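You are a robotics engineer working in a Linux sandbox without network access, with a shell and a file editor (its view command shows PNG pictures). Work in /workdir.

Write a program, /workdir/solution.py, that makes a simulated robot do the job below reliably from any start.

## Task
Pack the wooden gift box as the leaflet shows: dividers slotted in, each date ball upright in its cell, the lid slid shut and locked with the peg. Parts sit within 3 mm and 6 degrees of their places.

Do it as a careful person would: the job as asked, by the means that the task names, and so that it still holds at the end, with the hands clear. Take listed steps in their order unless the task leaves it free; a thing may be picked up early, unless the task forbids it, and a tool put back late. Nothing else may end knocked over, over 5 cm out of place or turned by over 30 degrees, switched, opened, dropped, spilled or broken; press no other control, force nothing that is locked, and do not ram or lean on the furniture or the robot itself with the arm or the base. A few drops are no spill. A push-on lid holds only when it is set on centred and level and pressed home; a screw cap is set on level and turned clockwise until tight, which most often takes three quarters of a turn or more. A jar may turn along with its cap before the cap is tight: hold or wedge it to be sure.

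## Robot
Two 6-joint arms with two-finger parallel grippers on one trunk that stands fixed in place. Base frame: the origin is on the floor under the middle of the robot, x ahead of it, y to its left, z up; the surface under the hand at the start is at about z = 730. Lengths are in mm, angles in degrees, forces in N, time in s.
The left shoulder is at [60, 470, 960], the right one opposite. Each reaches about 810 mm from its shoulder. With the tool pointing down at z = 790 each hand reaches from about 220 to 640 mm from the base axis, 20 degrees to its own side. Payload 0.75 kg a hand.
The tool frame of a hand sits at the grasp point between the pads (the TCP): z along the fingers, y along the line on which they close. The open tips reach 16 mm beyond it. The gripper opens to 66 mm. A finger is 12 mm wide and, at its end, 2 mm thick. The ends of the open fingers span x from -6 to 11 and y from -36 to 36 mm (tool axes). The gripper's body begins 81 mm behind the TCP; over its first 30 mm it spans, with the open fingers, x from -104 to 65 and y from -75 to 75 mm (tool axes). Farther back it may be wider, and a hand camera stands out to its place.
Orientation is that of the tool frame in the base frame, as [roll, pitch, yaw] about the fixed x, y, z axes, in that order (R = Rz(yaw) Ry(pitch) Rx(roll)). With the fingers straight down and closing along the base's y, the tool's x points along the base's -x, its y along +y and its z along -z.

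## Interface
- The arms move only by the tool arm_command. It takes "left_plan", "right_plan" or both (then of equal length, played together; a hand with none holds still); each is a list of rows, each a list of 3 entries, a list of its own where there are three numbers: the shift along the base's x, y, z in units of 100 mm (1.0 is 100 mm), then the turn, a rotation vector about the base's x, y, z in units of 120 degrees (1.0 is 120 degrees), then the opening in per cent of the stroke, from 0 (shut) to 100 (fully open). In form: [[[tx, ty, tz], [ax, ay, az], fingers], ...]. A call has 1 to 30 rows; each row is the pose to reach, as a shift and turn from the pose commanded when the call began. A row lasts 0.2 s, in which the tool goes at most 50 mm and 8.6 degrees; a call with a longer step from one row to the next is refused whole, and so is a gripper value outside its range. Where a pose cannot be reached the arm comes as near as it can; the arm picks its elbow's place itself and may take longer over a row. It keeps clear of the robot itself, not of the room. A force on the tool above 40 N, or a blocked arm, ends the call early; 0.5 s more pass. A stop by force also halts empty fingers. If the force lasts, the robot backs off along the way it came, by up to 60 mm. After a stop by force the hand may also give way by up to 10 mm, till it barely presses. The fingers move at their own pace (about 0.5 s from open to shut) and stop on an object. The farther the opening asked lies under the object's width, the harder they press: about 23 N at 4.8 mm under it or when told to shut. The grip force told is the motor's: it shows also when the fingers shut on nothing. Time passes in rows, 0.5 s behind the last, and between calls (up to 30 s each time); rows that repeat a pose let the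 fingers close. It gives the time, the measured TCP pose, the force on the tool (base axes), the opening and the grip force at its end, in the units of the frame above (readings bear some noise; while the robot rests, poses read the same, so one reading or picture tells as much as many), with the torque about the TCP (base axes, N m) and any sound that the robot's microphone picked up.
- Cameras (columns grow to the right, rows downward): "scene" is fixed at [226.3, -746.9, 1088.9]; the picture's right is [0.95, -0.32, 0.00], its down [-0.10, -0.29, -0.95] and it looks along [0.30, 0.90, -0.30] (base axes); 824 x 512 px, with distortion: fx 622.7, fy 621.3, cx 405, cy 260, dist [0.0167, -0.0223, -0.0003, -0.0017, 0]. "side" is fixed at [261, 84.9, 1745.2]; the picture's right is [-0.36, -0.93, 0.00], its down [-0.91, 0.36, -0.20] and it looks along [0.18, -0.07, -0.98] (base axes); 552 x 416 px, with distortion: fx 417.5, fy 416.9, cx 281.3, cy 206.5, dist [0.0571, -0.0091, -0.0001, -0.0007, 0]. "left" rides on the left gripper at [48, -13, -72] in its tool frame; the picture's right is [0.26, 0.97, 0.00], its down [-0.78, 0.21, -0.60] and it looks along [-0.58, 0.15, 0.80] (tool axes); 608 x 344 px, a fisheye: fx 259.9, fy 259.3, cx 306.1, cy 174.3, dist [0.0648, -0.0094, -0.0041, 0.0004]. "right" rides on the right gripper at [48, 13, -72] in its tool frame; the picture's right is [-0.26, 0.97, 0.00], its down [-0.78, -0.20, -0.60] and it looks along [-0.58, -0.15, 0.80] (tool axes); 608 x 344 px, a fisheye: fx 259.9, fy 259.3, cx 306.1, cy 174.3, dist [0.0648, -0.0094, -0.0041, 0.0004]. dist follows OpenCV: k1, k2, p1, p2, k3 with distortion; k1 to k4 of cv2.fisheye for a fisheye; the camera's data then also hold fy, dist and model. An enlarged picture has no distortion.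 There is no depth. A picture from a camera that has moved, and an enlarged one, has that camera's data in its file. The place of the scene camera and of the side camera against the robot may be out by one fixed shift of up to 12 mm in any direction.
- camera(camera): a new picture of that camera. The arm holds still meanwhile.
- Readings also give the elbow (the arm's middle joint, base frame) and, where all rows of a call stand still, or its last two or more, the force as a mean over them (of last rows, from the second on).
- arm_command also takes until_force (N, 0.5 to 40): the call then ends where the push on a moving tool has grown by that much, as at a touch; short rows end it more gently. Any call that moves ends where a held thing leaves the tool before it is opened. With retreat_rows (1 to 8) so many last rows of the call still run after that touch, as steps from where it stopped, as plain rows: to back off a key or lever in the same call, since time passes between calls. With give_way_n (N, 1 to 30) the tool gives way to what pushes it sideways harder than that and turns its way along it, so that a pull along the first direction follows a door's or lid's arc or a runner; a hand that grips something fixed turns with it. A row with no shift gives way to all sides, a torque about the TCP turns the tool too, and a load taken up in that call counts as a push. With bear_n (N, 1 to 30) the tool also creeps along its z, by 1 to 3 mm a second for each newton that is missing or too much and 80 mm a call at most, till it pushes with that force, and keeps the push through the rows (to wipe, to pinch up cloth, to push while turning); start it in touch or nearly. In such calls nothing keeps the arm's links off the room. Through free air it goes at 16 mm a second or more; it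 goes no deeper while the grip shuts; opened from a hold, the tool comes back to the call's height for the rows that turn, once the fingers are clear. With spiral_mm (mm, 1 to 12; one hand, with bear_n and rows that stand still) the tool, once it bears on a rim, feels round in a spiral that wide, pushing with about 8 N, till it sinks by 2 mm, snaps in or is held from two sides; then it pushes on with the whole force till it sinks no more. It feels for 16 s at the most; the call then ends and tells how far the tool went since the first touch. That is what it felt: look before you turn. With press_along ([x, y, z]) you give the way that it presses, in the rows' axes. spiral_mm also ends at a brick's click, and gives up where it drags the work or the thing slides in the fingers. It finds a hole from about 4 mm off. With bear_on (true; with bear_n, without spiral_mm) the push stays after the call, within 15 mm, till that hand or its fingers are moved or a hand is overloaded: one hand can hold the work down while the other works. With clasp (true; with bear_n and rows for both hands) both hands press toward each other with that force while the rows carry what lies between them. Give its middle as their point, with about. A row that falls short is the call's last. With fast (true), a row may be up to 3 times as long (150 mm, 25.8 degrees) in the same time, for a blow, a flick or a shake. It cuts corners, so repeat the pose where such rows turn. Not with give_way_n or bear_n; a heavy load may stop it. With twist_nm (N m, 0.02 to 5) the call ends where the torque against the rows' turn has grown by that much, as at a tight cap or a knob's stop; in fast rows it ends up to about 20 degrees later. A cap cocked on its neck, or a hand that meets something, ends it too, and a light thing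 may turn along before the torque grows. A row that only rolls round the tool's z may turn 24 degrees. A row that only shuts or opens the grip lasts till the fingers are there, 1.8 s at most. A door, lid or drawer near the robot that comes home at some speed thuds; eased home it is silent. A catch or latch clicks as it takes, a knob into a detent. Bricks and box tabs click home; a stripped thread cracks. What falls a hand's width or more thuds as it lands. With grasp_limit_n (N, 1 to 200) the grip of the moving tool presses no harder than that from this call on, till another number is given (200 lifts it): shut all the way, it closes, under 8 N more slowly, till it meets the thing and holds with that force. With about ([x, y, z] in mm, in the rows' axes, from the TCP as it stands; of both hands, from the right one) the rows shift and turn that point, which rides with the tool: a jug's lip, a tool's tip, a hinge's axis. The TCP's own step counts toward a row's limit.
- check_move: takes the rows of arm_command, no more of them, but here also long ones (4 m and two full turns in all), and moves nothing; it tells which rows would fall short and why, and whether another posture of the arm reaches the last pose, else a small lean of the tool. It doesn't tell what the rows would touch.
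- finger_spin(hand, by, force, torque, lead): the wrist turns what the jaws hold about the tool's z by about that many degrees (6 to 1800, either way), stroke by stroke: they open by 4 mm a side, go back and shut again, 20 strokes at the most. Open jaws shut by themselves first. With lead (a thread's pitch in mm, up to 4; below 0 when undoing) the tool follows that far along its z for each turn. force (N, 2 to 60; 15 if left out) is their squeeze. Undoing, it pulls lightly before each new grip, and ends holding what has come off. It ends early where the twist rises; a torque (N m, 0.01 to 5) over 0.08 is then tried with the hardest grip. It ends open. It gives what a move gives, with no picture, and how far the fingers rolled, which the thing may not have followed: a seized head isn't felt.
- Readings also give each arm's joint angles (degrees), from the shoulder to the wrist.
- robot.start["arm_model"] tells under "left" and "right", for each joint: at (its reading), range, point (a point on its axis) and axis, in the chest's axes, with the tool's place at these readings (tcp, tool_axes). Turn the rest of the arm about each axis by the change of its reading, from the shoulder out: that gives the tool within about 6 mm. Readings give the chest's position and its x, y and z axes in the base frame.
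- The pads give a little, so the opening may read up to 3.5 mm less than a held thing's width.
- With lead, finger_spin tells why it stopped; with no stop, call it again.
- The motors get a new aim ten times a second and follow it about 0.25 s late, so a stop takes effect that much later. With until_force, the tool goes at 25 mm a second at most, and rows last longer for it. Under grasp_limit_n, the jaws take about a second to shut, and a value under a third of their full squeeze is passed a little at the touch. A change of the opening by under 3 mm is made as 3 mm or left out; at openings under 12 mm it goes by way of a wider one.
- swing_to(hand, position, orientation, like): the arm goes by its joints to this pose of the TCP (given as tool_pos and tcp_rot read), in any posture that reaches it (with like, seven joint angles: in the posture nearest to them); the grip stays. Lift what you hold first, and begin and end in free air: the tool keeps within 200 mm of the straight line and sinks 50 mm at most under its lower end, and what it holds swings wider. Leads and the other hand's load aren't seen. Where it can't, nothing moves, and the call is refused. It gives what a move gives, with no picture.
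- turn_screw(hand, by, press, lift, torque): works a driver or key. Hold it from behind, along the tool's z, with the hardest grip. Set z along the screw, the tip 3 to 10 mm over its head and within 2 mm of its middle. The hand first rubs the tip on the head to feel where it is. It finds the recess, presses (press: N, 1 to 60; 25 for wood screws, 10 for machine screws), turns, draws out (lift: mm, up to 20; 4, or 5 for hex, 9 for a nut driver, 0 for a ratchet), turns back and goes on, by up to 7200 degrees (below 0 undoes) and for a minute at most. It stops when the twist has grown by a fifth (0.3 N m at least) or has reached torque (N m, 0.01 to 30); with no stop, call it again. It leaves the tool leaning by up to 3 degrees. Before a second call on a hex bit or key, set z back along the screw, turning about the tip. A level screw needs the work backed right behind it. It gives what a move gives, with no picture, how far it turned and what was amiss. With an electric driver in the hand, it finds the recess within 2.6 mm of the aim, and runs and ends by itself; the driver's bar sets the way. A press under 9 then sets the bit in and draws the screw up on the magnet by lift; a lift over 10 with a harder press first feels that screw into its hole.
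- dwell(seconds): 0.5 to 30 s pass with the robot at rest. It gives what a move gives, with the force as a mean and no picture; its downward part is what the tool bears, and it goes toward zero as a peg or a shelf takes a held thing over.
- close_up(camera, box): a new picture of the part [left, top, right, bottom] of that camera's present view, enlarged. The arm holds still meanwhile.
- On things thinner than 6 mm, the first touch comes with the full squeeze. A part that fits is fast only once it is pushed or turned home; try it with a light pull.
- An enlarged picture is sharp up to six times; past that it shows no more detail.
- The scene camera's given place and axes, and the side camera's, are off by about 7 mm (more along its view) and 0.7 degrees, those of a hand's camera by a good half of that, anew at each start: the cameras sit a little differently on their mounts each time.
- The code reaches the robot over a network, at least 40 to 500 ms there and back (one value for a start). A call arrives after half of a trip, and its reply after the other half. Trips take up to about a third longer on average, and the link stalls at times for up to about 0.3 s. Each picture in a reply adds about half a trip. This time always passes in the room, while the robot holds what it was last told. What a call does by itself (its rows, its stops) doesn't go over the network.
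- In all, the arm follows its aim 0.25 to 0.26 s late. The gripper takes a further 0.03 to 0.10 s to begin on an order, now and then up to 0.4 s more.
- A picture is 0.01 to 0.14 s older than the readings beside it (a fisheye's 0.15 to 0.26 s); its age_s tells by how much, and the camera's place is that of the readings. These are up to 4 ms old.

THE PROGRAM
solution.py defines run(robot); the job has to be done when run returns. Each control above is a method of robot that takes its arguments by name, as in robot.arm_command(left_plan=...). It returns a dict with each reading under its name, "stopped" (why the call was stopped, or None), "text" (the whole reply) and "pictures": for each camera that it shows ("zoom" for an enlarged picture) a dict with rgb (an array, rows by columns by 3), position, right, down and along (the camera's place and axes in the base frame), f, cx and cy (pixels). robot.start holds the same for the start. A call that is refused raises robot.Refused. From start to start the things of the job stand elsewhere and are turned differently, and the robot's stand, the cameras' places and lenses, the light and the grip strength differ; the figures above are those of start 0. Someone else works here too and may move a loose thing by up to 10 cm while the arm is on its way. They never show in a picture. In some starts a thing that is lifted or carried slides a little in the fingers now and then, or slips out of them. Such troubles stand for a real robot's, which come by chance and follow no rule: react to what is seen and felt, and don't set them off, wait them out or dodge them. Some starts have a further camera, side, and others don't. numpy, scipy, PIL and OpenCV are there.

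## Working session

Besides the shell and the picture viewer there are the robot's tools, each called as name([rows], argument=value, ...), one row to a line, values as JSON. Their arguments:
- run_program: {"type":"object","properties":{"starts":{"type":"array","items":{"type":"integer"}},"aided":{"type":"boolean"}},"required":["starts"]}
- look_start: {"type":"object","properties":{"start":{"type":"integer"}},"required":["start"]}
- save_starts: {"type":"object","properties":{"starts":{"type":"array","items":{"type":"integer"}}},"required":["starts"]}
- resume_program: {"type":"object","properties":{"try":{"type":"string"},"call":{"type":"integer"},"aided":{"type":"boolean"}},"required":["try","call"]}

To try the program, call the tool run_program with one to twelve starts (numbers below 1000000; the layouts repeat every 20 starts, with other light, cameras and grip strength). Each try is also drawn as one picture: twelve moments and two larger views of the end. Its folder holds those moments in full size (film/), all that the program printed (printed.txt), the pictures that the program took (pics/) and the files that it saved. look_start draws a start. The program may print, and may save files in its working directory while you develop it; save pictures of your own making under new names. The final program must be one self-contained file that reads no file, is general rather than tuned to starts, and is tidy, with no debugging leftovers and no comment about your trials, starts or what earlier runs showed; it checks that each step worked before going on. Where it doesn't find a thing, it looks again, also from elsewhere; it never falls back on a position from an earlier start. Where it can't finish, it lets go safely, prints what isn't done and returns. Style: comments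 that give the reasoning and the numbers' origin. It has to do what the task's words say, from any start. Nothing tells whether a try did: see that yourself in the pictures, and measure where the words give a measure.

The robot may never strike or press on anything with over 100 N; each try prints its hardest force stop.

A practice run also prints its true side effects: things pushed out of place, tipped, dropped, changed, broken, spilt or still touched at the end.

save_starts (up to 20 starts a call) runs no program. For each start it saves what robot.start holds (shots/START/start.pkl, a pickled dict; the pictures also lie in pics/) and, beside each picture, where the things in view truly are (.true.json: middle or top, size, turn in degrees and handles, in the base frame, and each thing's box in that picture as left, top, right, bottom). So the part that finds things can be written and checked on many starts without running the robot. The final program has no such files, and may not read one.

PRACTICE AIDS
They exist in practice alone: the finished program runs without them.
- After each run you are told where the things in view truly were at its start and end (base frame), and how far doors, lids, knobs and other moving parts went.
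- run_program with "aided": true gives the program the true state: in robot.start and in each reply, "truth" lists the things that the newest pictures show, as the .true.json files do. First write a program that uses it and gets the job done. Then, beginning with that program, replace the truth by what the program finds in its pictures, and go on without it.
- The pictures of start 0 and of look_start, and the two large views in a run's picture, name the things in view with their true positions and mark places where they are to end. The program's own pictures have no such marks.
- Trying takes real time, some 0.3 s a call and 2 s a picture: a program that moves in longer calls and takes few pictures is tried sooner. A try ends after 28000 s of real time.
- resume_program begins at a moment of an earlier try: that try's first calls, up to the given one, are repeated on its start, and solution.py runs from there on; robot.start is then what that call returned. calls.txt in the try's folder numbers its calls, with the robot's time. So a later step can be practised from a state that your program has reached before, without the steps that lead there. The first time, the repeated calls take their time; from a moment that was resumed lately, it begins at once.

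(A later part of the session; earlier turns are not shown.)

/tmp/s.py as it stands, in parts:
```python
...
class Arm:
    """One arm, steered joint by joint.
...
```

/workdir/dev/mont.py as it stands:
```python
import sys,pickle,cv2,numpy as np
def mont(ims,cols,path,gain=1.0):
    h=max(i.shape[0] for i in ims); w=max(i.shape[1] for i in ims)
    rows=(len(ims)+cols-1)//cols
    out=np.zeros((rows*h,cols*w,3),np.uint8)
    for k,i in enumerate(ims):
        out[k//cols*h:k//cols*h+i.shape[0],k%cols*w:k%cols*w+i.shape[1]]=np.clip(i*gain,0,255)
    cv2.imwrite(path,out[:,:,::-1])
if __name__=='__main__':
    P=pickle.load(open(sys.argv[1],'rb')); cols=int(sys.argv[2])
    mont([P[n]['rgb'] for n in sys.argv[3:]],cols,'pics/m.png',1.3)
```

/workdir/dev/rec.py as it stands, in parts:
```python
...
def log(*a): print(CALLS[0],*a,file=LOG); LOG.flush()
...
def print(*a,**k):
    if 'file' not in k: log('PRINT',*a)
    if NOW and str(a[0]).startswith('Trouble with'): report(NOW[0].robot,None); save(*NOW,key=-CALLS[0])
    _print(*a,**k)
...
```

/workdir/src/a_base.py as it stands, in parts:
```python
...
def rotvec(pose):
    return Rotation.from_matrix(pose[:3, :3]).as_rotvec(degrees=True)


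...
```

```bash
cd /workdir && sed -n 481,960p src/f_job.py
```

```text
        for (number, place), aside, tilt in itertools.product(places, (0, 20, 40, -20), TILTS):
            ball = aim(0, 0, 0, bearing(arm, shift(*place)) + aside, tilt) @ arm.held
            x, y, _ = put(ball, (0, 0, BALL_MIDDLE))
            lowest = put(ball, arm.load.parts[0])[:, 2].min()
            rank = round(lean(ball) if lean(ball) < 30 else 30 + abs(lean(ball) - ON_ITS_SIDE))
            options.append((rank, number, shift(*(place - (x, y, lowest - 2))) @ ball @ inv(arm.held)))
        for _, number, tool in sorted(options, key=lambda option: option[:2]):
            if self.fits(arm, tool):
                arm.move(shift(z=70) @ tool)
                arm.move(tool, pace=8)
                arm.settle(tool, 3, 1.5)
                arm.release(56)
                self.vacant.pop(number)
                arm.rise(70)
                return
        raise Trouble("there is no free place for the ball")

    def take_ball(self, shape, cell):
        """Take a ball the way that its cell needs; one that lies, or stands too tight, is moved first."""
        for _ in range(5):
            place = self.find_ball(shape)
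            for grip in self.cell_grips(self.right, cell) if lean(place) < 30 else ():
                turned = self.facing(self.right, place, grip)
                if turned is not None:
                    self.lift_ball(shape, turned, grip)
                    return
            self.lift_ball(shape, place, self.righting_grip(place))
            self.stand_ball()
        raise Trouble(f"the {shape.name} doesn't stay upright")

    # -------- balls in the box

    def cell_grips(self, arm, cell):
        """The grips that reach a ball in a cell, those that leave the fingers most room first."""
        home, fingers = cell_pose(cell), finger_points(34.4)  # as wide as the cup's rim

        def room(angles):
            """The fingers' least distance from the cell's sides (50 by 56 mm) and the box's walls."""
            grip = ball_grip(*angles)
            points = put(shift(z=3) @ grip, fingers)
            x, y, z = put(home, points).T
            aside = np.c_[25 - abs(points[:, 0]), 28 - abs(points[:, 1]),
                          INSIDE_X - abs(x), INSIDE_Y + y, INSIDE_Y - y]
            above = z[:, None] - [LINER_Z, LINER_Z, RIM_Z, RIM_Z, SILL_Z]
            clear = np.hypot(aside.clip(0), above.clip(0)) + np.maximum(aside, above).clip(None, 0)
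            # The camera has to see the ball's middle over the rim.
            sight = (grip @ arm.eye)[:3, 3] - (0, 0, BALL_MIDDLE)
            at_rim = put(home, sight * (RIM_Z - FLOOR_Z - BALL_MIDDLE) / sight[2])
            hidden = max(0, *(np.abs(at_rim[:2]) + 5 - (INSIDE_X, INSIDE_Y)))
            # Ties go to grips without roll, and with the wrist near the middle of its range.
            yaw, _, roll = angles
            return clear.min() - 0.15 * hidden - 0.05 * abs(roll) - 0.005 * abs(yaw + 20 * arm.sign)

        options = itertools.product(-arm.sign * np.arange(-40, 100, 10), range(-10, 31, 5), (-5, 0, 5))
        grips = (ball_grip(*angles) for angles in sorted(options, key=room, reverse=True)[:150])
        return (grip for grip in grips if arm.reaches(self.box @ home @ grip))

    def regrip_ball(self, arm, shape, pose):
        """Shut the fingers on the ball at that pose in a cell; tells whether they got it."""
        arm.grip(0, grasp_limit_n=BALL_SQUEEZE)
        if arm.opening < BALL_WIDTHS[0]:
            arm.grip(39)
            return False
        arm.load, arm.held = shape, inv(arm.pose) @ pose
        return True

    def grip_in_cell(self, arm, shape, cell, at):
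        """Take hold of a ball whose pose in the box is at."""
        home, grip = cell_pose(cell), next(self.cell_grips(arm, cell), None)
        if grip is None:
            raise Trouble("a cell is out of reach")
        arm.asked = 41
        # Halfway to the ball, and 4 mm high, the open fingers clear both it and the cell's sides.
        over = shift(*np.clip(gap(at, home)[:2] / 2, -3.5, 3.5), 4) @ home
        arm.move(self.box @ over @ shift(z=70) @ grip)
        arm.move(self.box @ over @ shift(z=24) @ grip, pace=12)
        self.see_box(arm.peer(), 3)
        arm.settle(self.box @ over @ shift(z=16) @ grip, 0.6, 2)
        arm.move(self.box @ over @ grip, pace=4, free=False)
        if not self.regrip_ball(arm, shape, self.box @ at):
            raise Trouble(f"the fingers didn't get the {shape.name}")

    def see_cells(self, shapes):
        """Fit from above the ball that shapes gives for each cell; the poses are in the box's frame."""
        arm, fits = self.left, {}
        arm.asked = STROKE
        self.right.move(PARK["right"])
        for column in (1, 0, -1):
            middle = self.box @ cell_pose((0, column))
            arm.move(middle @ aim(0, 25, 120, -90, 10))
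            view = arm.look(put(middle, (0, 0, BALL_MIDDLE)))
            self.see_box(view, 2)
            for cell in (cell for cell in shapes if cell[1] == column):
                # It is either near the middle, or anywhere in the cell.
                fit = partial(view.fit, shapes[cell], self.box @ cell_pose(cell), others=self.bare_box())
                fits[cell] = better(fit(slack(2.5), enough=0.55), fit(slack(6), enough=0.55))
                fits[cell].pose = inv(self.box) @ fits[cell].pose
        return fits

    def take_stray(self, shape):
        """A ball that has slipped may have fallen into any empty cell; if so, lift it out."""
        cells = itertools.product((-1, 0, 1), repeat=2)
        fits = self.see_cells({cell: shape for cell in cells if cell not in self.balls})
        self.left.move(PARK["left"])
        for cell, fit in sorted(fits.items(), key=lambda item: -item[1].share):
            # The lines of an empty cell mimic a quarter of a ball's outline. A ball has 12 mm of room.
            if shape.shown_by(fit) and np.abs(gap(fit.pose, cell_pose(cell))[:2]).max() < 15:
                self.grip_in_cell(self.right, shape, cell, fit.pose)
                self.right.rise(75)
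                break

    def set_ball_down(self, arm, cell):
        """From 2.5 mm over the floor: centre the ball, let go, and check before the fingers leave."""
        shape, home = arm.load, cell_pose(cell)
        self.balls.pop(cell, None)

        def look(ball):
            view = arm.peer()
            self.see_box(view, 1.5, [(shape, ball)])
            return view

        try:
            for last in (False, False, True):
                for _ in range(3):
                    now = arm.pose @ arm.held
                    fit = look(now).fit(shape, now, slack(1.5, 0.7), self.around(), 0.5)
                    # A dark ball before a dark wall may not show; it is then where the hand has it.
                    now = fit.pose if shape.shown_by(fit) else now
                    error = gap(self.box @ home @ shift(z=2.5), now)[:3]
                    if norm(error[:2]) < 0.9 and abs(error[2]) < 1.5:
                        break
                    arm.settle(shift(*error) @ arm.pose, 0.3, 1.5, 1)
                arm.release(39)  # 2 mm off the cup on each side, and still clear of the dividers
                fit = look(now).fit(shape, self.box @ home, slack(1.5), self.around(), 0.5)
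                if last or not shape.shown_by(fit) or norm(gap(self.box @ home, fit.pose)[:2]) < 1.3:
                    break
                # If it has slid down in the fingers, their tips would now pinch it above its middle.
                if put(inv(fit.pose) @ arm.pose, TIPS)[2] > BALL_MIDDLE - 1:
                    break
                if not self.regrip_ball(arm, shape, fit.pose):
                    break
        finally:
            # Even after trouble it stays in its cell; all balls are measured again before the lid.
            self.balls[cell], arm.load = (shape, home), None
        arm.rise(75)

    def add_ball(self, flavour, cell):
        arm, shape, home = self.right, Ball(flavour), cell_pose(cell)
        if cell in self.balls:
            return
        if arm.slipped and not arm.load:
            self.take_stray(shape)
        if arm.load:
            self.stand_ball()  # after trouble, how it sits in the fingers isn't known
        self.take_ball(shape, cell)
        # It passes 12 mm over the rim, and is seen against its cell from just over the other balls.
        arm.carry(self.box @ home @ shift(z=62))
        arm.carry(self.box @ home @ shift(z=40), pace=12)
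        view = arm.peer()
        self.see_box(view, 3, [(shape, arm.pose @ arm.held)])
        arm.held = inv(arm.pose) @ self.see_load(arm, view, slack(1.5, 0.7), self.around())
        arm.carry(self.box @ home @ shift(z=12), pace=8)
        arm.settle(self.box @ home @ shift(z=12) @ inv(arm.held), 0.6, 2)
        arm.carry(self.box @ home @ shift(z=2.5), pace=5, free=False)
        self.set_ball_down(arm, cell)

    def check_balls(self):
        """Measure all balls, and centre anew those that are off."""
        for last in (False, False, False, True):
            shapes = {cell: shape for cell, (shape, _) in self.balls.items()}
            self.balls = {cell: (shapes[cell], fit.pose) for cell, fit in self.see_cells(shapes).items()}
            # The measure is good to about 0.6 mm, and 3 mm are allowed.
            wrong = [cell for cell, (_, at) in self.balls.items()
                     if norm(gap(at, cell_pose(cell))[:2]) > (2.4 if last else 1.8)]
            if not wrong:
                return
            if last:
                raise Trouble("a ball doesn't stay in the middle of its cell")
            for cell in wrong:
                arm, other = self.arms if cell[1] >= 0 else self.arms[::-1]
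                other.move(PARK[other.side])
                shape, at = self.balls[cell]
                self.grip_in_cell(arm, shape, cell, at)
                self.set_ball_down(arm, cell)

    # -------- the lid

    def take_lid(self):
        """Take the lid by its bar (14 mm thick), unless it already lies in its grooves."""
        arm = self.left

        def find():
            # Its pane lies on its rests on the board, in its grooves, between these, or on the table.
            fit = find_lid(arm.look(), (TRAY_Z + 13, TABLE_Z + PANE_TOP, TRAY_Z + 26, TABLE_Z + 10))
            return fit.pose if fit.share > 0.7 and fit.count > 300 else None

        # Over the left side of the table, and nearer to the box.
        spots = [aim(*at, -90) for at in ((510, 370, 910), (400, 290, 930), (450, 360, 930), (560, 400, 920))]
        place = self.search(arm, "lid", spots, find)
        nose = put(inv(self.box) @ place, (0, NOSE_Y, SILL_Z))
        if abs(nose[0]) < 10 and nose[1] < 65 and abs(nose[2] - SILL_Z) < 7 and lean(place) < 5:
            return
        place = place if lean(place) > 3 else upright(place)  # a slighter lean is the fit's error
        self.take(arm, LID, place, grasp(0, BAR_Y, PANE_TOP + 2.5), slack(3, 2, 0.6, 1), 30, (10, 16))
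        if nose[1] < 100:  # its nose is caught in the box: draw it out before lifting it
            arm.move(shift(*((100 - nose[1]) * place[:3, 1])) @ arm.pose, pace=8, free=False)
        arm.rise(TABLE_Z + RIM_Z + 15 - put(place, (0, 0, SILL_Z))[2])
        arm.held = inv(arm.pose) @ arm.look().locate(LID, arm.pose @ arm.held, [2, 2, 2, 2, 1, 1])

    def enter_lid(self):
        """Lay the lid's nose on the sill and slide it 50 mm into its grooves."""
        arm, helper = self.arms
        if not arm.load:
            self.take_lid()
        if not arm.load:
            return
        mine = self.box  # the box's pose by this arm's reckoning, not the helper's
        helper.asked = STROKE
        helper.move(self.box @ aim(0, -10, 130, 90, 25))

        def measure(off):
            """The lid's pose in the box's frame, from the other hand's camera."""
            nonlocal mine
            guess = inv(mine) @ arm.pose @ arm.held
            view = helper.look(put(self.box, (0, BAR_Y, SILL_Z)), 260)
            self.see_box(view, 2, [(LID, self.box @ guess)])
            doubt = off * np.array([1, 1, 1, 0.5, 0.3, 0.3])
            now = inv(self.box) @ view.locate(LID, self.box @ guess, doubt, self.around())
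            mine = arm.pose @ arm.held @ inv(now)
            return now

        def steer(out, height, dip, within):
            """Bring the lid to a lid_pose, within so many mm sideways and degrees of heading."""
            want = lid_pose(out, height, dip)
            arm.carry(mine @ want, pace=6, free=height > 2)
            for _ in range(12):
                now = measure(1.5)
                x, y, z = put(now, (0, NOSE_Y, SILL_Z)) - put(want, (0, NOSE_Y, SILL_Z))
                if abs(x) < within and abs(y) < 3 and z < 2.2 and abs(heading(now)) < within:
                    return
                arm.settle(mine @ want @ inv(arm.held), 0.2, 1.5, 1)
            raise Trouble("the lid doesn't enter its grooves")

        # 199 mm out, the nose is at the sill's outer edge; 184 mm out, at the grooves' mouths.
        arm.carry(mine @ lid_pose(215, 15, 0), pace=20)
        measure(4)
        try:
            # The dipped nose, pressed on the sill, is at the grooves' height whatever the arm's sag.
            for stage in ((194, 7, 1.5, 0.8), (194, -1, 1.5, 0.8), (170, 0, 1, 3), (135, 0.3, 0, 5)):
                steer(*stage)
        except Trouble:
            # Straight up from here the lid would lift the box, so it is drawn out first.
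            if arm.load:
                out = (inv(mine) @ arm.pose @ arm.held)[1, 3]
                arm.move(shift(*((215 - out) * upright(mine)[:3, 1])) @ arm.pose, pace=8, free=False)
            raise
        arm.release(30)
        arm.rise(45)

    def see_lid(self, guess):
        """How far the lid stands out of the box; tried in steps from the guess outward."""
        arm = self.right
        arm.move(self.box @ aim(0, -30, 140, 90, 20))
        view = arm.look(put(self.box, (0, 30, SILL_Z)), 320)
        self.see_box(view, 4, [(LID, self.box @ shift(y=guess))])
        best = Fit(self.box)
        for out in sorted(guess + 14 * np.arange(-12, 13), key=lambda out: abs(out - guess)):
            if -7 < out < 180 and best.share < 0.65:
                prior = self.box @ shift(y=out)
                best = better(best, view.fit(LID, prior, [1, 5, 1, 0.3, 0.3, 0.3], self.around(), 0.65))
        # The two side lines fit at any guess; they are up to 0.45 of all edges.
        if best.share < 0.55:
            raise Trouble("the lid isn't seen in its grooves")
        return (inv(self.box) @ best.pose)[1, 3]

    def shut_lid(self):
        """Push the lid home by its bar while the other hand stands behind the box."""
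        arm, helper = self.arms
        arm.asked = helper.asked = STROKE
        # The felt no longer shows under the lid.
        self.blocks = [(*block[:3], ANY if block[3] == FELT else block[3]) for block in self.blocks]
        self.build([])
        # The outer finger's pad lies on the bar; the roll lifts the inner finger over the pane.
        pusher = grasp(0, BAR_Y + 7, SILL_Z + 1, roll=-8) @ shift(y=-STROKE / 2)
        out = self.see_lid(135)
        # The box slides up to the other hand, and both arms give: so the push goes beyond the end.
        for beyond in (9, 14, 20):
            helper.move(self.box @ aim(0, -125, 110, 90, 10))
            helper.move(self.box @ aim(0, -112, 40, 90, 10), pace=15)
            behind = self.box @ shift(y=out + 15) @ pusher
            arm.move(shift(z=50) @ behind)
            arm.move(behind, pace=15)
            arm.settle(behind, 3, 1.5)
            arm.move(self.box @ shift(y=-beyond) @ pusher, pace=6, free=False)
            arm.move(self.box @ shift(y=8) @ pusher, free=False)
            arm.rise(60)
            arm.move(PARK["left"])
            helper.move(shift(y=-10) @ helper.pose, shift(y=-10, z=90) @ helper.pose)
            out = self.see_lid(0)
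            if out < 1.2:  # the peg takes up so much
                break
        else:
            raise Trouble("the lid doesn't shut")
        self.build([(*BAR, WALNUT)] + gold_line(lambda *_: 3.5))
        self.shut = True

    # -------- the peg

    def peg_grip(self):
        """The hole is 650 mm from the shoulder; this tilt leaves the elbow bent by 45 degrees there."""
        yaw = bearing(self.right, self.box @ HOLE) - heading(self.box)
        return grasp(0, 0, PEG_TOP - 5, yaw, 28, depth=4)

    def grip_peg(self, sunk, place, others):
        """Take the peg, which stands that deep in a hole, by its head (14 mm thick)."""
        arm, grip = self.right, self.peg_grip()
        self.take(arm, peg_shape(sunk), place, grip, slack(3, 1.5, 0.5), 34, (10, 16), others=others)
        arm.load = PEG

    def take_peg(self):
        arm, sunk = self.right, 12  # so deep it stands in the tray

        def find():
            found = find_round(arm.look(), peg_shape(sunk), 32, 8, arm.pose[:2, 3], 170, self.around())
            return self.facing(arm, found[0].pose, self.peg_grip()) if found else None

        # Over the right side of the table, low enough for so small a thing.
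        spots = aim(370, -300, 890, 10), aim(420, -250, 880, 10), aim(330, -340, 880, 30), aim(450, -160, 880)
        self.grip_peg(sunk, self.search(arm, "peg", spots, find), ())
        arm.rise(70)
        view = arm.look(put(arm.pose @ arm.held, (0, 0, PEG_TOP / 2)), 160)
        arm.held = inv(arm.pose) @ view.locate(arm.load, arm.pose @ arm.held, slack(1.5, 1.5, 2))

    def look_at_hole(self, arm, peg):
        """A close look, and the lid's pose by that arm's reckoning; peg is the peg's pose in the lid."""
        # The left camera is twice as far off.
        view = arm.look(put(self.box @ HOLE, (20, -20, 0)), 344 if arm is self.right else 220)
        view.hands = [(hand_shape(one.opening), one.pose) for one in self.arms]
        others = self.packed() + [(PEG, self.box @ peg)]
        return view, view.locate(LID, upright(self.box), slack(2.5, 2.5, 0.3, 0.7), others)

    def see_held_peg(self):
        """The held peg's tip in the hole's frame, from both hands' cameras.

        One camera tells a distance only to some mm. But the two look at right angles to each other,
        so of each fit only the shift across its line of sight is needed.
        """
        arm = self.right
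        peg = inv(self.box) @ arm.pose @ arm.held
        for one, doubt in ((self.left, slack(1.5, 1.5, 2)), (arm, slack(1, 1, 1))):
            view, lid = self.look_at_hole(one, peg)
            now = view.locate(PEG, lid @ peg, doubt, [(self.box_shape, lid)])
            sight = unit(gap(now, view.pose)[:3])
            peg = inv(lid) @ shift(*(sight * (sight @ gap(lid @ peg, now)[:3]))) @ now
        self.box, arm.held = lid, inv(arm.pose) @ lid @ peg
        return gap(peg, HOLE)[:3]

    def enter_peg(self):
        """Steer the peg's tip into the lid's hole, which has 0.6 mm of play a side."""
        arm = self.right
        if not arm.load:
            self.take_peg()
        arm.carry(upright(self.box) @ HOLE @ shift(z=40))
        for _ in range(4):
            arm.settle(upright(self.box) @ HOLE @ shift(z=22) @ inv(arm.held), 2, 3)
            self.see_held_peg()
            arm.carry(upright(self.box) @ HOLE @ shift(z=7), pace=6)
            for _ in range(14):
                tip = self.see_held_peg()
                if tip[2] < -6:  # deep enough to stand when let go
                    return
                # A funnel at the hole's mouth takes up 1.6 mm. Beside it a long push would swing the
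                # peg round between the pads, so the first one ends just under the bar's top.
                if norm(tip[:2]) < (0.9 if tip[2] > 1 else 1.6) and tip[2] < 10:
                    arm.move(shift(z=(-4 if tip[2] > 1 else -10) - tip[2]) @ arm.pose, pace=3, free=False)
                elif tip[2] > 1:
                    error = (0, 0, np.clip(tip[2], 5, 7)) - tip
                    arm.settle(shift(*(self.box[:3, :3] @ error)) @ arm.pose, 0.2, 3, 1)
                else:
                    break
            arm.rise(20)
        raise Trouble("the peg doesn't enter the lid's hole")

    def see_peg(self):
        """How far the peg that has been let go in the lid's hole stands proud of its place."""
        view, lid = self.look_at_hole(self.left, PEG_HOME)
        # If the lid is out, its tip stands on the sill, 12 mm short.
        fit = better(*(view.fit(PEG, lid @ PEG_HOME @ shift(z=proud), slack(0.7, 3, 1), [(self.box_shape, lid)])
                       for proud in (0, 12)))
        if not PEG.shown_by(fit):
            raise Trouble("the peg isn't seen in the lid's hole")
        return (inv(lid @ PEG_HOME) @ fit.pose)[2, 3]

    def lock(self):
        """Let the peg drop through the lid into the box. It jams if the lid is out by a mm."""
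        arm = self.right
        self.left.asked = STROKE
        self.left.move(upright(self.box) @ HOLE @ aim(0, 155, 40, -90, 25))  # clear of the other hand's body
        if arm.load or not self.pegged:
            self.enter_peg()
        # So the peg first draws the lid home; the joints' friction swallows 2 mm of that.
        for aside in (0, 0, 3, -3):
            if arm.load:
                arm.move(shift(*(self.box[:3, :3] @ (aside, -4, -1))) @ arm.pose, free=False)
                arm.release(24)
                self.pegged = True
                arm.rise(50)
            proud = self.see_peg()
            if proud < 3:
                return
            self.grip_peg(PEG_NECK, upright(self.box) @ PEG_HOME @ shift(z=proud), self.bare_box())
        raise Trouble("the peg doesn't go home")

    # -------- trouble

    def get_clear(self):
        """Take both hands up and aside; one that no longer holds anything opens first."""
        for arm in self.arms:
            if not arm.load and arm.asked < arm.opening + 4:
                arm.grip(min(arm.opening + 8, STROKE))
            # A swing may sink by 50 mm, and what a hand holds has to pass over the box.
            if arm.pose[2, 3] < TABLE_Z + 130:
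                up = shift(z=TABLE_Z + 135 - arm.pose[2, 3]) @ arm.pose
                if arm.solve(up) is None:  # at the end of its reach an arm rises only by drawing in
                    arm.swing(shift(*(40 * unit(arm.chain.points[1] - up[:3, 3]))) @ up)
                else:
                    arm.move(up, pace=15)
        for arm in self.arms:
            arm.swing(PARK[arm.side])

    def let_go(self):
        """Give up safely: what a hand still holds goes back to where it was taken."""
        self.get_clear()
        for arm in self.arms:
            if arm.load:
                arm.carry(shift(z=60) @ arm.source)
                arm.carry(shift(z=1) @ arm.source, pace=8, free=False)
                arm.release(arm.opening + 12)
        self.get_clear()

    def recover(self):
        """After trouble: get clear, find the box again, and fetch it if it has moved."""
        self.get_clear()
        if self.calibrated:
            self.find_box_again()
            if not self.shut:
                self.fetch_box()
            self.get_clear()

    def attempt(self, what, *actions):
        """Whether the actions went through. A fit to a bad picture may also fail numerically."""
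        try:
            for action in actions:
                action()
        except (Trouble, self.robot.Refused, ValueError, cv2.error) as trouble:
            print(f"Trouble with {what}: {trouble}.")
            return False
        return True

    def persist(self, what, step):
        """Do a step, with up to four more attempts after trouble."""
        return self.attempt(what, step) or any(self.attempt(what, self.recover, step) for _ in range(4))

    def steps(self):
        """The leaflet's steps in its order, after fetching the box."""
        steps = [("finding the box", self.calibrate), ("fetching the box", self.fetch_box)]
        for long, side in ((True, 1), (True, -1), (False, -1), (False, 1)):
            steps.append((f"a {divider_shape(long).name}", partial(self.add_divider, long, side)))
        steps.append(("making room", partial(self.left.move, PARK["left"])))
        for flavour, cells in CELLS.items():
            steps += [(f"a {NAMES[flavour]}", partial(self.add_ball, flavour, cell)) for cell in cells]
        return steps + [("checking the balls", self.check_balls), ("entering the lid", self.enter_lid),
                        ("shutting the lid", self.shut_lid), ("the peg", self.lock)]
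```

```bash
cd /workdir && cat dev/lib.py dev/mk.sh dev/rs.sh; ls dev; ls runs | tail -30
```

```text
import glob,pickle,sys,time,json,os,hashlib
sys.path.insert(0,'/workdir/dev')
for f in sorted(glob.glob('/workdir/src/[a-y]_*.py')): exec(compile(open(f).read(),f,'exec'))
from mont import mont
np.set_printoptions(precision=2,suppress=True,linewidth=200)
def pic(path):
    d=json.load(open(path.replace('.png','.json'))); d['rgb']=cv2.imread(path)[:,:,::-1].copy(); return View(d)
def unpack(p):
    cls=globals()[p[0]]; s=cls.__new__(cls); s.__dict__.update(p[1]); return s
class Run:
    def __init__(s,name):
        s.dir=sorted(glob.glob(f"/workdir/runs/{name}*"))[0]; s.fits=pickle.load(open(s.dir+'/out.pkl','rb'))['fits']
        idx=s.dir+'/index.json'
        if not os.path.exists(idx): json.dump({hashlib.md5(np.ascontiguousarray(cv2.imread(f)[:,:,::-1])).hexdigest():f for f in glob.glob(s.dir+'/pics/*.png')},open(idx,'w'))
        s.index=json.load(open(idx))
    def __getitem__(s,k):
        d=s.fits[k]; v=pic(s.index[d['md5']]); v.pose=d['pose']; v.hands=[(unpack(a),p) for a,p in d['hands']]
        v.shape=unpack(d['shape']); v.others=[(unpack(a),p) for a,p in d['others']]; v.prior=d['prior']; v.fitted=d['fit']; v.doubt=d['doubt']; v.by=d['by']; v.share=d['share']; v.call=d['call']
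        return v
def show(v,items=None,w=400,gain=1.2,crop=None):
    im=np.clip(v.rgb*gain,0,255).astype(np.uint8); x0=y0=0
    if crop: x0,y0,x1,y1=[int(c*n) for c,n in zip(crop,(v.width,v.height)*2)]; im=im[y0:y1,x0:x1]
    scale=w/im.shape[1]; im=np.ascontiguousarray(cv2.resize(im,None,fx=scale,fy=scale,interpolation=cv2.INTER_CUBIC if scale>1 else cv2.INTER_AREA))
    b=inv(v.pose); oth=[(s,b@p) for s,p in getattr(v,'others',[])+v.hands]
    for shape,T in ([(v.shape,v.fitted)] if items is None else items):
        P,px,n,st=shape.edges(v,b@T,oth)
        if not len(P): continue
        off,found=edge_offsets(v,px,n,st,2)
        for u,ok in zip((px-[x0,y0]+.5)*scale-.5,found&(abs(off)<1)):
            if 0<=u[0]<im.shape[1]-1 and 0<=u[1]<im.shape[0]-1: im[int(round(u[1])),int(round(u[0]))]=(0,255,255) if ok else (255,0,255)
    return im
def fitw(im,w): return cv2.resize(im,(w,int(im.shape[0]*w/im.shape[1])),interpolation=cv2.INTER_AREA)
def snaps(name):
    R=Run(name); out=[]
    for d in pickle.load(open(R.dir+'/snaps.pkl','rb')):
        v=pic(R.index[d['md5']]); v.pose=d['pose']; v.tool=d['tool']; v.hands=[(hand_shape(d['opening']),d['tool'])]; v.truth=d['truth']; v.tag=d['tag']; out.append(v)
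    return out
def rehand(v):
    h,T=v.hands[0]
    if len(h.low)==16: v.hands=[(hand_shape(2*(1-h.high[0,1])),T)]
    return v
def dots(v,items=None,w=600,gain=1.3):
    im=np.ascontiguousarray(cv2.resize(np.clip(v.rgb*gain,0,255).astype(np.uint8),(w,w*v.height//v.width))); b=inv(v.pose)
    for shape,T in ([(v.shape,v.fitted)] if items is None else items):
        P,px,n,st=shape.edges(v,b@T,[(s,b@p) for s,p in getattr(v,'others',[])+v.hands])
        if not len(P): continue
        off,found=edge_offsets(v,px,n,st,2)
        for u,ok in zip((px+.5)*w/v.width-.5,found&(abs(off)<1)): cv2.circle(im,tuple(int(round(c)) for c in u),1,(0,255,255) if ok else (255,0,255),-1)
    return im
#!/bin/bash
# mk.sh [extra.py] -> solution.py = library + harness (+ extra)
cat /workdir/src/[a-y]_*.py /workdir/dev/rec.py "$@" > /workdir/solution.py
#!/bin/bash
# rs.sh run step [extra.py] -> solution.py resuming before that step
(cat /workdir/src/[a-y]_*.py /workdir/dev/rec.py; python3 -c "
import pickle,sys
c,t=pickle.load(open('/workdir/runs/$1/out.pkl','rb'))['states'][$2]; print('STATE=%r'%t); print('resume at call',c,file=sys.stderr)"; shift 2; [ -n "$1" ] && cat "$@") > /workdir/solution.py
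a1.py
a10.py
a11.py
a12.py
a13.py
a14.py
a15.py
a16.py
a17.py
a18.py
a19.py
a2.py
a20.py
a21.py
a22.py
a23.py
a24.py
a3.py
a4.py
a5.py
a6.py
a7.py
a8.py
a9.py
b1.py
b2.py
b3.py
b4.py
b5.py
b6.py
b7.py
b8.py
bias.py
boxfit.py
boxposes.pkl
c1.py
c2.py
c3.py
c4.py
c5.py
c6.py
cells.py
dims.py
drop.py
drop2.py
e1.py
e10.py
e11.py
e2.py
e3.py
e4.py
e5.py
e6.py
e7.py
e_side.py
ed.py
endpics.py
endpics2.py
explib.py
f1.py
f2.py
f3.py
final.py
final_more.txt
fing.py
fing2.py
fing3.py
g1.py
g2.py
g3.py
g4.py
g5.py
g6.py
h1.py
h2.py
h3.py
h4.py
h5.py
h6.py
h7.py
h8.py
h9.py
hole.py
hole2.py
kin.py
leaf.py
lib.py
lidm.py
lidm2.py
lidposes.pkl
marg.py
miss.py
mk.sh
mont.py
pc.py
pm.py
ptruth.py
rec.py
res.py
rs.sh
seat.py
snap.py
survey.py
tip.py
tip2.py
topple.py
v.py
vis0.py
x.py
048_start113
049_start114
049_start115
049_start116
049_start117
049_start118
049_start119
049_start120
049_start121
049_start122
049_start123
049_start124
049_start125
050_start120
050_start121
051_start121
052_start120
053_start121
054_start121
055_start121
056_start121
057_start120
058_start126
058_start127
058_start128
058_start129
058_start130
058_start131
058_start132
058_start133
```

```bash
cd /workdir && cat dev/rec.py && ls runs/049_start121 runs/049_start121/pics | head -30 && head -8 runs/049_start121/calls.txt && head -20 runs/058_start130/log.txt
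```

```text
# ======== development harness
import pickle,base64,traceback,hashlib,sys,zlib,time as _time
np.set_printoptions(precision=1,suppress=True,linewidth=200)
REC=[]; MOVES=[]; CALLS=[0]; LOG=open('log.txt','w'); CLOCK=[0]; SHAPES={}
def log(*a): print(CALLS[0],*a,file=LOG); LOG.flush()
class Counted:
    def __init__(s,r): s.r=r; s.start=r.start; s.Refused=r.Refused
    def __getattr__(s,n):
        f=getattr(s.r,n)
        def g(**k):
            CALLS[0]+=1; r=f(**k); CLOCK[0]=r.get('clock',CLOCK[0])
            if r.get('stopped'): log('STOP',n,r['stopped'])
            t=r.get('text','')
            if n=='arm_command' and ('short' in t or 'reach' in t): log('TEXT',t[:t.find('clock')][:400].replace('\n',' '))
            for l in t.split('\n'):
                if 'sound' in l.lower() or 'heard' in l.lower(): log('SOUND',l[:200])
            if 'truth' in r and r['truth']: TRUTH[:]=r['truth']
            return r
        return g
TRUTH=[]
def caller():
    f=sys._getframe(2); out=[]
    while f and len(out)<2:
        if f.f_code.co_name not in('locate','see_box','see_load','<listcomp>','<genexpr>','run','persist','exp'): out.append(f.f_code.co_name)
        f=f.f_back
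    return '<'.join(out)
def pack(sh): return SHAPES.setdefault(id(sh),(sh,(type(sh).__name__,sh.__dict__)))[1]
_fit=View.fit
def fit_(self,shape,prior,doubt,others=(),enough=0.75):
    f=_fit(self,shape,prior,doubt,others,enough); c=caller(); name=getattr(shape,'name','fingers')
    if not hasattr(self,'md5'): self.md5=hashlib.md5(np.ascontiguousarray(self.rgb)).hexdigest()
    REC.append(dict(call=CALLS[0],md5=self.md5,pose=self.pose,shape=pack(shape),prior=prior,doubt=doubt,fit=f.pose,share=f.share,count=f.count,others=[(pack(s),p) for s,p in others],hands=[(pack(s),p) for s,p in self.hands],by=c))
    log(f'#{len(REC)-1}',c,name.replace(' ','_'),'%.2f'%f.share,f.count,gap(inv(prior)@f.pose,np.eye(4)),'@',f.pose[:3,3]); return f
View.fit=fit_
_grip=Arm.grip
def grip_(self,opening,**k): _grip(self,opening,**k); log('grip',self.side,round(opening,1),'->',self.opening,self.reply[self.side+'_grasp_force'])
Arm.grip=grip_
_follow=Arm.follow
def follow_(self,path,free=True):
    want=self.chain.forward(path[-1]+self.offset)[0]; was=self.pose
    b0,p0,a0=self.bias.copy(),self.play.copy(),self.angles
    _follow(self,path,free); MOVES.append((self.side,a0,np.array(path[-3:]),b0,p0,self.angles,free,bool(self.load))); log('  move',self.side[0],caller(),want[:3,3],'by %.1f'%norm(gap(want,was)[:3]),'miss',gap(self.pose,want)[:3],'F',np.array(self.reply[self.side+'_contact_force']))
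def follow__(self,path,free=True):
    try: follow_(self,path,free)
    finally:
        if np.abs(self.angles-path[-1]).max()>5: log('ASTRAY',self.angles,path[-1],self.reply['text'][:1500].replace('\n',' '))
Arm.follow=follow__
def small(v):
    return dict(rgb=np.zeros((v.height,v.width,3),np.uint8),f=v.focal[0],fy=v.focal[1],cx=v.centre[0]+.5*v.fisheye,cy=v.centre[1]+.5*v.fisheye,dist=v.dist,model='fisheye' if v.fisheye else '',position=v.pose[:3,3],right=v.pose[:3,0],down=v.pose[:3,1],along=v.pose[:3,2])
def save(job,index,key=None):
    st={k:v for k,v in job.__dict__.items() if k not in('left','right','arms','robot','box_shape','balls')}
    st['balls']={k:(s.own,p) for k,(s,p) in job.balls.items()}
    for A in job.arms:
        d={k:v for k,v in A.__dict__.items() if k not in('robot','chain','whole','reply')}; d['load']=A.load and pack(A.load); d['chain']=A.chain.__dict__; d['whole']=small(A.whole); d['reply']={k:v for k,v in A.reply.items() if k not in('pictures','text','truth')}; st[A.side]=d
    st['calls']=CALLS[0]; st['index']=index
    st['again']=key is not None
    STATES[key or index]=(CALLS[0],base64.b64encode(zlib.compress(pickle.dumps(st))).decode())
STATES={}
def unpack(p):
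    cls=globals()[p[0]]; s=cls.__new__(cls); s.__dict__.update(p[1]); return s
NOW=[]
def restore(robot,txt):
    st=pickle.loads(zlib.decompress(base64.b64decode(txt))); job=Packer.__new__(Packer); CALLS[0]=st.pop('calls'); index=st.pop('index')
    for side in ('left','right'):
        d=st.pop(side); A=Arm.__new__(Arm); A.__dict__.update(d); A.robot=robot; A.load=d['load'] and unpack(d['load']); A.chain=Chain.__new__(Chain); A.chain.__dict__.update(d['chain']); A.whole=View(d['whole']); setattr(job,side,A)
    job.vacant=[]; job.pegged=job.left.slipped=False; job.right.__dict__.setdefault('slipped',False)
    job.__dict__.update(st); job.robot=robot; job.arms=(job.left,job.right); job.build([]); job.balls={k:(Ball(o),p) for k,(o,p) in job.balls.items()}
    return job,index
_print=print
def print(*a,**k):
    if 'file' not in k: log('PRINT',*a)
    if NOW and str(a[0]).startswith('Trouble with'): report(NOW[0].robot,None); save(*NOW,key=-CALLS[0])
    _print(*a,**k)
def run(robot):
    robot=Counted(robot); job,index=restore(robot,STATE) if 'STATE' in globals() else (Packer(robot),0)
    try:
        if 'exp' in globals(): return exp(robot,job)
        steps=job.steps()
        if 'PATCH' in globals():
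            r=robot.dwell(seconds=.5)
            for a in job.arms: a.read(r); a.command=a.chain.forward(a.angles+a.bias)[0]; a.asked=a.opening
            job.__dict__.update(PATCH,again=1)
        if job.__dict__.pop('again',0): job.recover()
        for k in range(index,min(len(steps),globals().get('UNTIL',99))):
            save(job,k); NOW[:]=job,k
            log('STEP',k,steps[k][0],'t=%d'%CLOCK[0])
            if not job.persist(*steps[k]):
                print('Not done from',k,steps[k][0]); job.let_go(); break
            if 16<=k<17: report(robot,False)
            if k==0: log('CAL',job.left.offset,job.right.offset)
            if 'balls' in steps[k][0]: log('BALLS',{c:(p[:2,3]-(53*c[0],59*c[1])).round(1).tolist() for c,(s,p) in job.balls.items()})
        else:
            if not any(a.load for a in job.arms): save(job,k+1)
    except Exception: traceback.print_exc(limit=-3,file=sys.stdout)
    finally:
        try: report(robot)
        except Exception: traceback.print_exc(limit=-1,file=sys.stdout)
        pickle.dump(dict(fits=REC,moves=MOVES,states=STATES),open('out.pkl','wb'))
def report(robot,end=True):
    if not robot.start.get('truth'): return
    T={}
    for cam in ('scene','left','right')[:3 if end else 1]:
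        for t in robot.camera(camera=cam).get('truth') or []: T[t['name'],tuple(t['centre'])]=t
    T=list(T.values()); log('TRUTHS',[(t['name'],t['centre'],t['yaw'],t['tilt']) for t in T])
    if end is None: return
    b=[t for t in T if 'box' in t['name']][0]; yaw=(b['yaw']+45)%90-45; B=shift(*b['centre'][:2],730)@turn(z=yaw)@shift(y=-2.5); out=[]
    for t in T:
        p=put(inv(B),t['centre']); n=t['name']
        if 'ball' in n: r,c=round(p[0]/53),round(p[1]/59); e=p-(53*r,59*c,22); n=n[:4]+'%+d%+d'%(r,c)
        elif 'long' in n: e=p-(np.sign(p[0])*26.5,0,18); n='long'
        elif 'short' in n: e=p-(0,np.sign(p[1])*29.5,18); n='short'
        elif 'lid' in n: e=p-(0,5.5,53); n='lid'
        elif 'peg' in n: e=p-(-53.3,98,54); n='peg'
        else: continue
        out.append('%s %.1f,%.1f,%.0f%s'%(n,*e,' T%d'%t['tilt'] if t['tilt'] else ''))
    log('RESULT box',b['centre'][:2],yaw,' | '.join(sorted(out)))
runs/049_start121:
calls.txt
film
film.png
pics
printed.txt
solution.py

runs/049_start121/pics:
000_left.json
000_left.png
000_right.json
000_right.png
000_scene.json
000_scene.png
000_side.json
000_side.png
003_zoom.json
003_zoom.png
004_zoom.json
004_zoom.png
007_left.json
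007_left.png
009_left.json
009_left.png
012_left.json
012_left.png
014_left.json
014_left.png
018_right.json
1 1.3 s swing_to
2 2.9 s swing_to
3 3.2 s close_up
4 3.7 s close_up
5 7.4 s arm_command
6 7.7 s camera
7 10.5 s arm_command
8 10.8 s camera
0 STEP 0 finding the box t=0
3 #0 calibrate_eye<calibrate fingers 0.80 93 [-3.5 -4.3 -1.5  0.2 -0.1 -0.2] @ [443.4 110.4 943. ]
4 #1 calibrate_eye<calibrate fingers 0.12 14 [ 1.5 -1.   1.8 -0.   0.   0. ] @ [ 417.7 -301.7  896.8]
5   move r follow__<move [ 419.2 -300.7  858.6] by 40.0 miss [1.2 0.4 0.3] F [ 2.2 -0.2 -3.2]
6 #2 calibrate_eye<calibrate fingers 0.21 24 [-0.2 -0.4  0.  -0.1  0.   0. ] @ [ 420.6 -300.7  858.9]
7   move l follow__<move [420. 105. 930.] by 25.0 miss [ 0.1  0.6 -1.5] F [-3.7  3.4 -3.3]
8 #3 find_box<find box 0.90 665 [-5.4 -5.  -0.8  1.6 -0.5 -4.3] @ [538.3  32.3 729.2]
9   move l follow__<move [425.3  83.  900. ] by 34.3 miss [-0.3  0.5  1.2] F [-3.1  4.2 -1. ]
10 #4 go_round<calibrate box 0.96 640 [ 0.2  0.4 -0.5  0.1 -0.   0.1] @ [535.5  23.4 729.5]
11   move l follow__<move [466.8  55.2 860. ] by 65.2 miss [-1.6  0.4 -1.8] F [-9.3  8.  -3.3]
12 #5 go_round<calibrate box 0.83 510 [0.7 0.5 0.6 0.1 0.  0.2] @ [537.5  25.7 730.6]
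13   move l follow__<move [518.2 176.3 880. ] by 133.5 miss [ 0.4  0.9 -2.8] F [-0.6  0.1 -1.8]
14 #6 go_round<calibrate box 0.87 596 [ 1.3 -0.9  0.5 -0.4  0.2 -0.3] @ [539.5  25.4 730.5]
15   move l follow__<move [420. 350. 920.] by 203.3 miss [ 2.8 -1.3  3.2] F [ 2.3 -0.3 -2. ]
16   move r follow__<move [ 428.7 -103.8  900. ] by 201.0 miss [-1.3 -0.  -0.6] F [-2.7 -2.4 -3. ]
17 #7 find_box<find box 0.90 589 [ 8.  -5.9 -3.  -1.9 -0.6 -3.8] @ [537.5   9.4 727. ]
18   move r follow__<move [404.4 -28.2 860. ] by 82.9 miss [-0.6 -0.1 -1. ] F [-1.6 -1.7 -2. ]
19 #8 go_round<calibrate box 0.80 504 [-6.7  7.1 -0.3  0.8 -0.2  0.3] @ [528.2  29.3 729.7]
20   move r follow__<move [ 503.7 -119.6  860. ] by 128.0 miss [ 1.7 -1.6  1. ] F [8.  5.7 0.2]
21 #9 go_round<calibrate box 0.78 547 [ 8.9 -1.3 -0.6 -0.3  0.8  0.5] @ [542.5  18.5 729.4]
```

```bash
cd /workdir && grep -n -i -B12 -A12 "stopped" runs/058_start132/log.txt | cut -c1-220 | head -80; cat runs/058_start132/printed.txt | head
```

```text
331-224 #185 lift_ball<take_ball coconut_ball 0.76 42 [ 1.6  0.5  0.4 -0.   0.   0. ] @ [ 445.4 -278.8  800. ]
332-225   move r follow__<move [429.3  85.3 827.2] by 368.8 miss [-1.7  0.6 -0.3] F [-13.5 -19.2   0.9]
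333-226   move r follow__<move [429.3  85.2 805.2] by 21.8 miss [-2.4 -0.5 -4.7] F [-2.6 -1.8 -0.1]
334-227 #186 add_ball<attempt box 0.74 549 [-0.5  0.7  0.2 -0.2 -0.1 -0.1] @ [378.3  30.1 730.2]
335-227 #187 add_ball<attempt coconut_ball 0.89 49 [-0.2 -0.   0.1 -0.   0.  -0. ] @ [428.3  88.3 771.5]
336-228   move r follow__<move [429.1  85.8 776.3] by 24.2 miss [-1.3 -0.1 -0.4] F [-4.6 -6.8  0.9]
337-229   move r follow__<settle [429.1  85.8 776.4] by 1.4 miss [ 1.  -2.  -2.6] F [-5.3 -8.2  0.5]
338-230   move r follow__<settle [429.1  85.8 774.5] by 2.4 miss [ 0.1 -0.2  0.5] F [-10.2 -15.1   2.7]
339-231   move r follow__<move [429.1  85.8 766.8] by 8.1 miss [ 0.2  0.3 -0.4] F [ -9.5 -13.6   2.5]
340-232 #188 look<set_ball_down box 0.70 415 [ 0.1  0.4  0.1 -0.2 -0.4 -0.2] @ [378.3  30.5 730.1]
341-232 #189 look<set_ball_down box 0.70 415 [ 0.1  0.4  0.1 -0.2 -0.4 -0.2] @ [378.3  30.5 730.1]
342-232 #190 set_ball_down<add_ball coconut_ball 0.58 26 [-0. -0.  0. -0. -0. -0.] @ [430.8  89.8 737.5]
343:233 STOP arm_command stopped in row 1 (right hand): the force on the tool passed its limit at 40 N (the readings are from after the stop); the commanded pose is now the measured one
344:233 PRINT Trouble with a coconut ball: the right arm was stopped: stopped in row 1 (right hand): the force on the tool passed its limit at 40 N (the readings are from after the stop); the commanded pose is now the me
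345-234 TRUTHS [('wooden gift box', [380.0, 31.0, 757.0], -90.0, 0), ('long divider', [407.0, 28.0, 748.0], -90.0, 0), ('short divider', [381.0, -2.0, 748.0], 0.0, 0), ('long divider', [354.0, 28.0, 748.0], -90.0, 0), ('
346-235 grip left 66.0 -> 65.6 0.1
347-236 grip right 44.9 -> 41.1 0.1
348-237   move r follow__<move [430.1  87.1 865. ] by 95.6 miss [-3.2 -1.3 -9.8] F [ 2.1  2.2 -3.5]
349-240   move l follow__<move [400. 138. 910.] by 214.5 miss [ 0.2  0.4 -2.2] F [-2.7  0.9 -1.6]
350-241 #191 find<search box 0.83 2079 [-0.5 -3.8 -0.4  0.1  0.6  2. ] @ [377.8  26.7 729.7]
351-242 grip left 66.0 -> 65.6 0.0
352-243 grip right 52.6 -> 52.6 0.0
353-245 STEP 8 a coconut ball t=441
354-246   move r follow__<move [ 450. -215.  895.] by 43.9 miss [ 1.5 -0.1  2.6] F [-1.2 -1.8 -1.1]
355-247 #192 find_round<find coconut_ball 0.72 79 [ 2.  -0.3 -1.2  0.   0.   0. ] @ [ 447.5 -209.4  738.8]
356-247 #193 find_round<find coconut_ball 0.80 82 [ 3.2  1.3 -0.8  0.   0.  -0. ] @ [ 450.1 -138.8  739.2]
Trouble with a coconut ball: the right arm was stopped: stopped in row 1 (right hand): the force on the tool passed its limit at 40 N (the readings are from after the stop); the commanded pose is now the measured one.
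```

```bash
cd /workdir/dev && ls ../shots | tr '\n' ' '; cat > i1.py <<'E'
from lib import *
for f in sorted(glob.glob('/workdir/shots/*/start.pkl'))[:12]:
    s=pickle.load(open(f,'rb'))
    class R: start=s
    out=[]
    for side in('left','right'):
        a=Arm(R,side); out.append(np.r_[a.eye[:3,3],rotvec(a.eye)]); 
    print(f.split('/')[-2],*out, s['pictures']['right']['f'])
import re
for f in sorted(glob.glob('/workdir/runs/*/log.txt')):
    L=[l for l in open(f) if 'fingers 0.' in l or 'fingers 1.' in l]
    if L and int(f.split('/')[-2][:3])>=36: print(f.split('/')[-2],' | '.join(re.sub(r'.*fingers ','',l.split('@')[0]) for l in L))
E
python3 i1.py | cut -c1-200 | tail -60
```

```text
0 1 10 11 12 13 14 15 16 17 18 19 2 3 4 5 6 7 8 9 0 [ 48.51 -13.67 -72.38 -31.15 -24.    72.54] [ 48.31  13.16 -72.39 -25.62 -33.36 100.83] 259.9
1 [ 48.24 -11.8  -72.45 -31.12 -24.01  72.47] [ 48.52  12.61 -72.73 -25.63 -33.35 100.83] 259.9
10 [ 48.41 -12.26 -72.38 -31.26 -23.94  72.49] [ 48.42  12.5  -72.83 -25.68 -33.27 100.83] 259.9
11 [ 48.88 -12.76 -72.46 -31.04 -23.89  72.44] [ 47.87  12.46 -72.63 -25.61 -33.33 100.77] 259.9
12 [ 47.41 -12.98 -72.57 -31.18 -23.98  72.58] [ 48.7   12.75 -72.74 -25.76 -33.37 100.87] 259.9
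13 [ 48.63 -13.77 -72.49 -31.15 -24.07  72.37] [ 48.09  13.22 -72.42 -25.7  -33.5  100.7 ] 259.9
14 [ 48.96 -12.16 -72.54 -31.03 -23.95  72.44] [ 47.87  12.98 -72.71 -25.62 -33.41 100.74] 259.9
15 [ 49.68 -12.17 -72.05 -31.25 -24.05  72.47] [ 48.05  12.46 -72.71 -25.68 -33.4  100.87] 259.9
16 [ 47.61 -13.27 -72.68 -31.18 -23.99  72.41] [ 48.54  13.03 -72.83 -25.7  -33.38 100.77] 259.9
17 [ 49.12 -12.26 -72.67 -31.14 -24.07  72.42] [ 47.88  12.7  -72.53 -25.67 -33.39 100.75] 259.9
18 [ 48.79 -13.24 -72.58 -31.12 -23.94  72.46] [ 48.44  13.06 -72.71 -25.62 -33.33 100.82] 259.9
19 [ 48.94 -12.38 -72.46 -31.18 -23.97  72.44] [ 48.54  12.73 -72.73 -25.74 -33.4  100.8 ] 259.9
043_start53 0.84 97 [-3.1  3.4  6.1 -0.4 -0.1  0.1]  | 0.77 89 [-0.5  2.6  0.3 -0.  -0.3 -0.2] 
043_start54 0.90 104 [-6.5  1.9  7.2  0.2 -0.1 -0.1]  | 0.93 108 [-6.6 -6.3  8.3  0.   0.  -0.3] 
043_start55 0.78 91 [ 0.2  2.4  1.3 -0.1  0.   0.1]  | 0.84 97 [-0.3  3.9  0.5 -0.2  0.1 -0.3] 
043_start56 0.84 97 [-6.3  4.2  2.3  0.1  0.1 -0.3]  | 0.80 93 [-5.6  0.8  0.2 -0.  -0.1 -0.2] 
043_start57 0.78 90 [-5.3 -4.9  1.1  0.1  0.1  0.1]  | 0.82 95 [-1.1 -3.9 -1.7  0.2 -0.2 -0.1] 
043_start58 0.84 98 [-0.6  2.2 -1.7 -0.   0.1 -0. ]  | 0.82 95 [-4.2 -2.9  6.3 -0.2  0.1 -0. ] 
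043_start59 0.75 87 [ 2.  -3.6 -2.8 -0.1  0.   0.3]  | 0.94 109 [-6.5 -2.5  7.1 -0.1  0.3  0. ] 
043_start60 0.80 93 [ 1.  -1.7 -0.5  0.1  0.   0. ]  | 0.67 78 [ 2.5 -0.2 -3.1 -0.1  0.1  0. ] 
043_start61 0.90 104 [-7.1  2.5  5.2  0.2  0.1 -0.2]  | 0.84 97 [-0.9  1.4  5.4  0.2 -0.1 -0.2] 
043_start62 0.86 100 [-6.3 -2.4  0.2  0.2  0.1 -0.3]  | 0.84 97 [ 1.   2.4 -0.1 -0.3 -0.2  0.1] 
043_start63 0.88 102 [-1.9  3.   6.8  0.   0.  -0.1]  | 0.86 100 [-3.1  3.2  4.1  0.1  0.2 -0.3] 
043_start64 0.82 95 [ 1.7 -0.1 -2.8 -0.2  0.  -0.2]  | 0.86 100 [-4.2  1.2  2.7 -0.4 -0.   0.1] 
050_start120 0.79 92 [-5.5 -3.5  0.3  0.1 -0.1 -0. ]  | 0.69 80 [-1.7 -1.2 -6.   0.   0.  -0.2] 
050_start121 0.85 99 [ 0.8 -0.4  3.5  0.  -0.   0.1]  | 0.74 86 [-0.7 -3.4  2.2 -0.2  0.1  0.2] 
058_start126 0.85 99 [-2.3  2.   3.2  0.1  0.  -0. ]  | 0.66 76 [ 3.2 -2.2 -2.  -0.   0.  -0.1] 
058_start127 0.94 109 [-6.8 -0.2  6.7 -0.2 -0.1  0.2]  | 0.79 92 [ 2.5  1.6 -5.2  0.2  0.  -0.5] 
058_start128 0.75 87 [-5.5 -4.7 -5.   0.1 -0.2 -0.1]  | 0.91 105 [-3.9 -3.3  4.8 -0.1 -0.  -0.1] 
058_start129 0.72 83 [ 8.3  0.  -1.5  0.1  0.1  0.2]  | 0.62 72 [ 1.4 -0.8 -6.6  0.2 -0.  -0.6]  | 0.66 77 [ 1.4 -0.8 -6.8  0.1  0.  -0.6] 
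058_start130 0.80 93 [-3.5 -4.3 -1.5  0.2 -0.1 -0.2]  | 0.12 14 [ 1.5 -1.   1.8 -0.   0.   0. ]  | 0.21 24 [-0.2 -0.4  0.  -0.1  0.   0. ] 
058_start131 0.78 90 [-0.3 -0.7 -0.8 -0.1 -0.1  0.1]  | 0.76 88 [ 0.2 -1.1 -3.1 -0.3 -0.   0.1] 
058_start132 0.83 96 [-1.5 -1.6 -1.3  0.1  0.   0.2]  | 0.80 93 [ 2.5 -0.7  1.5 -0.2 -0.  -0.1] 
058_start133 0.84 98 [-0.5 -1.1  4.8 -0.1  0.   0.4]  | 0.84 98 [-3.8  0.4  1.6 -0.2 -0.   0.1] 
```

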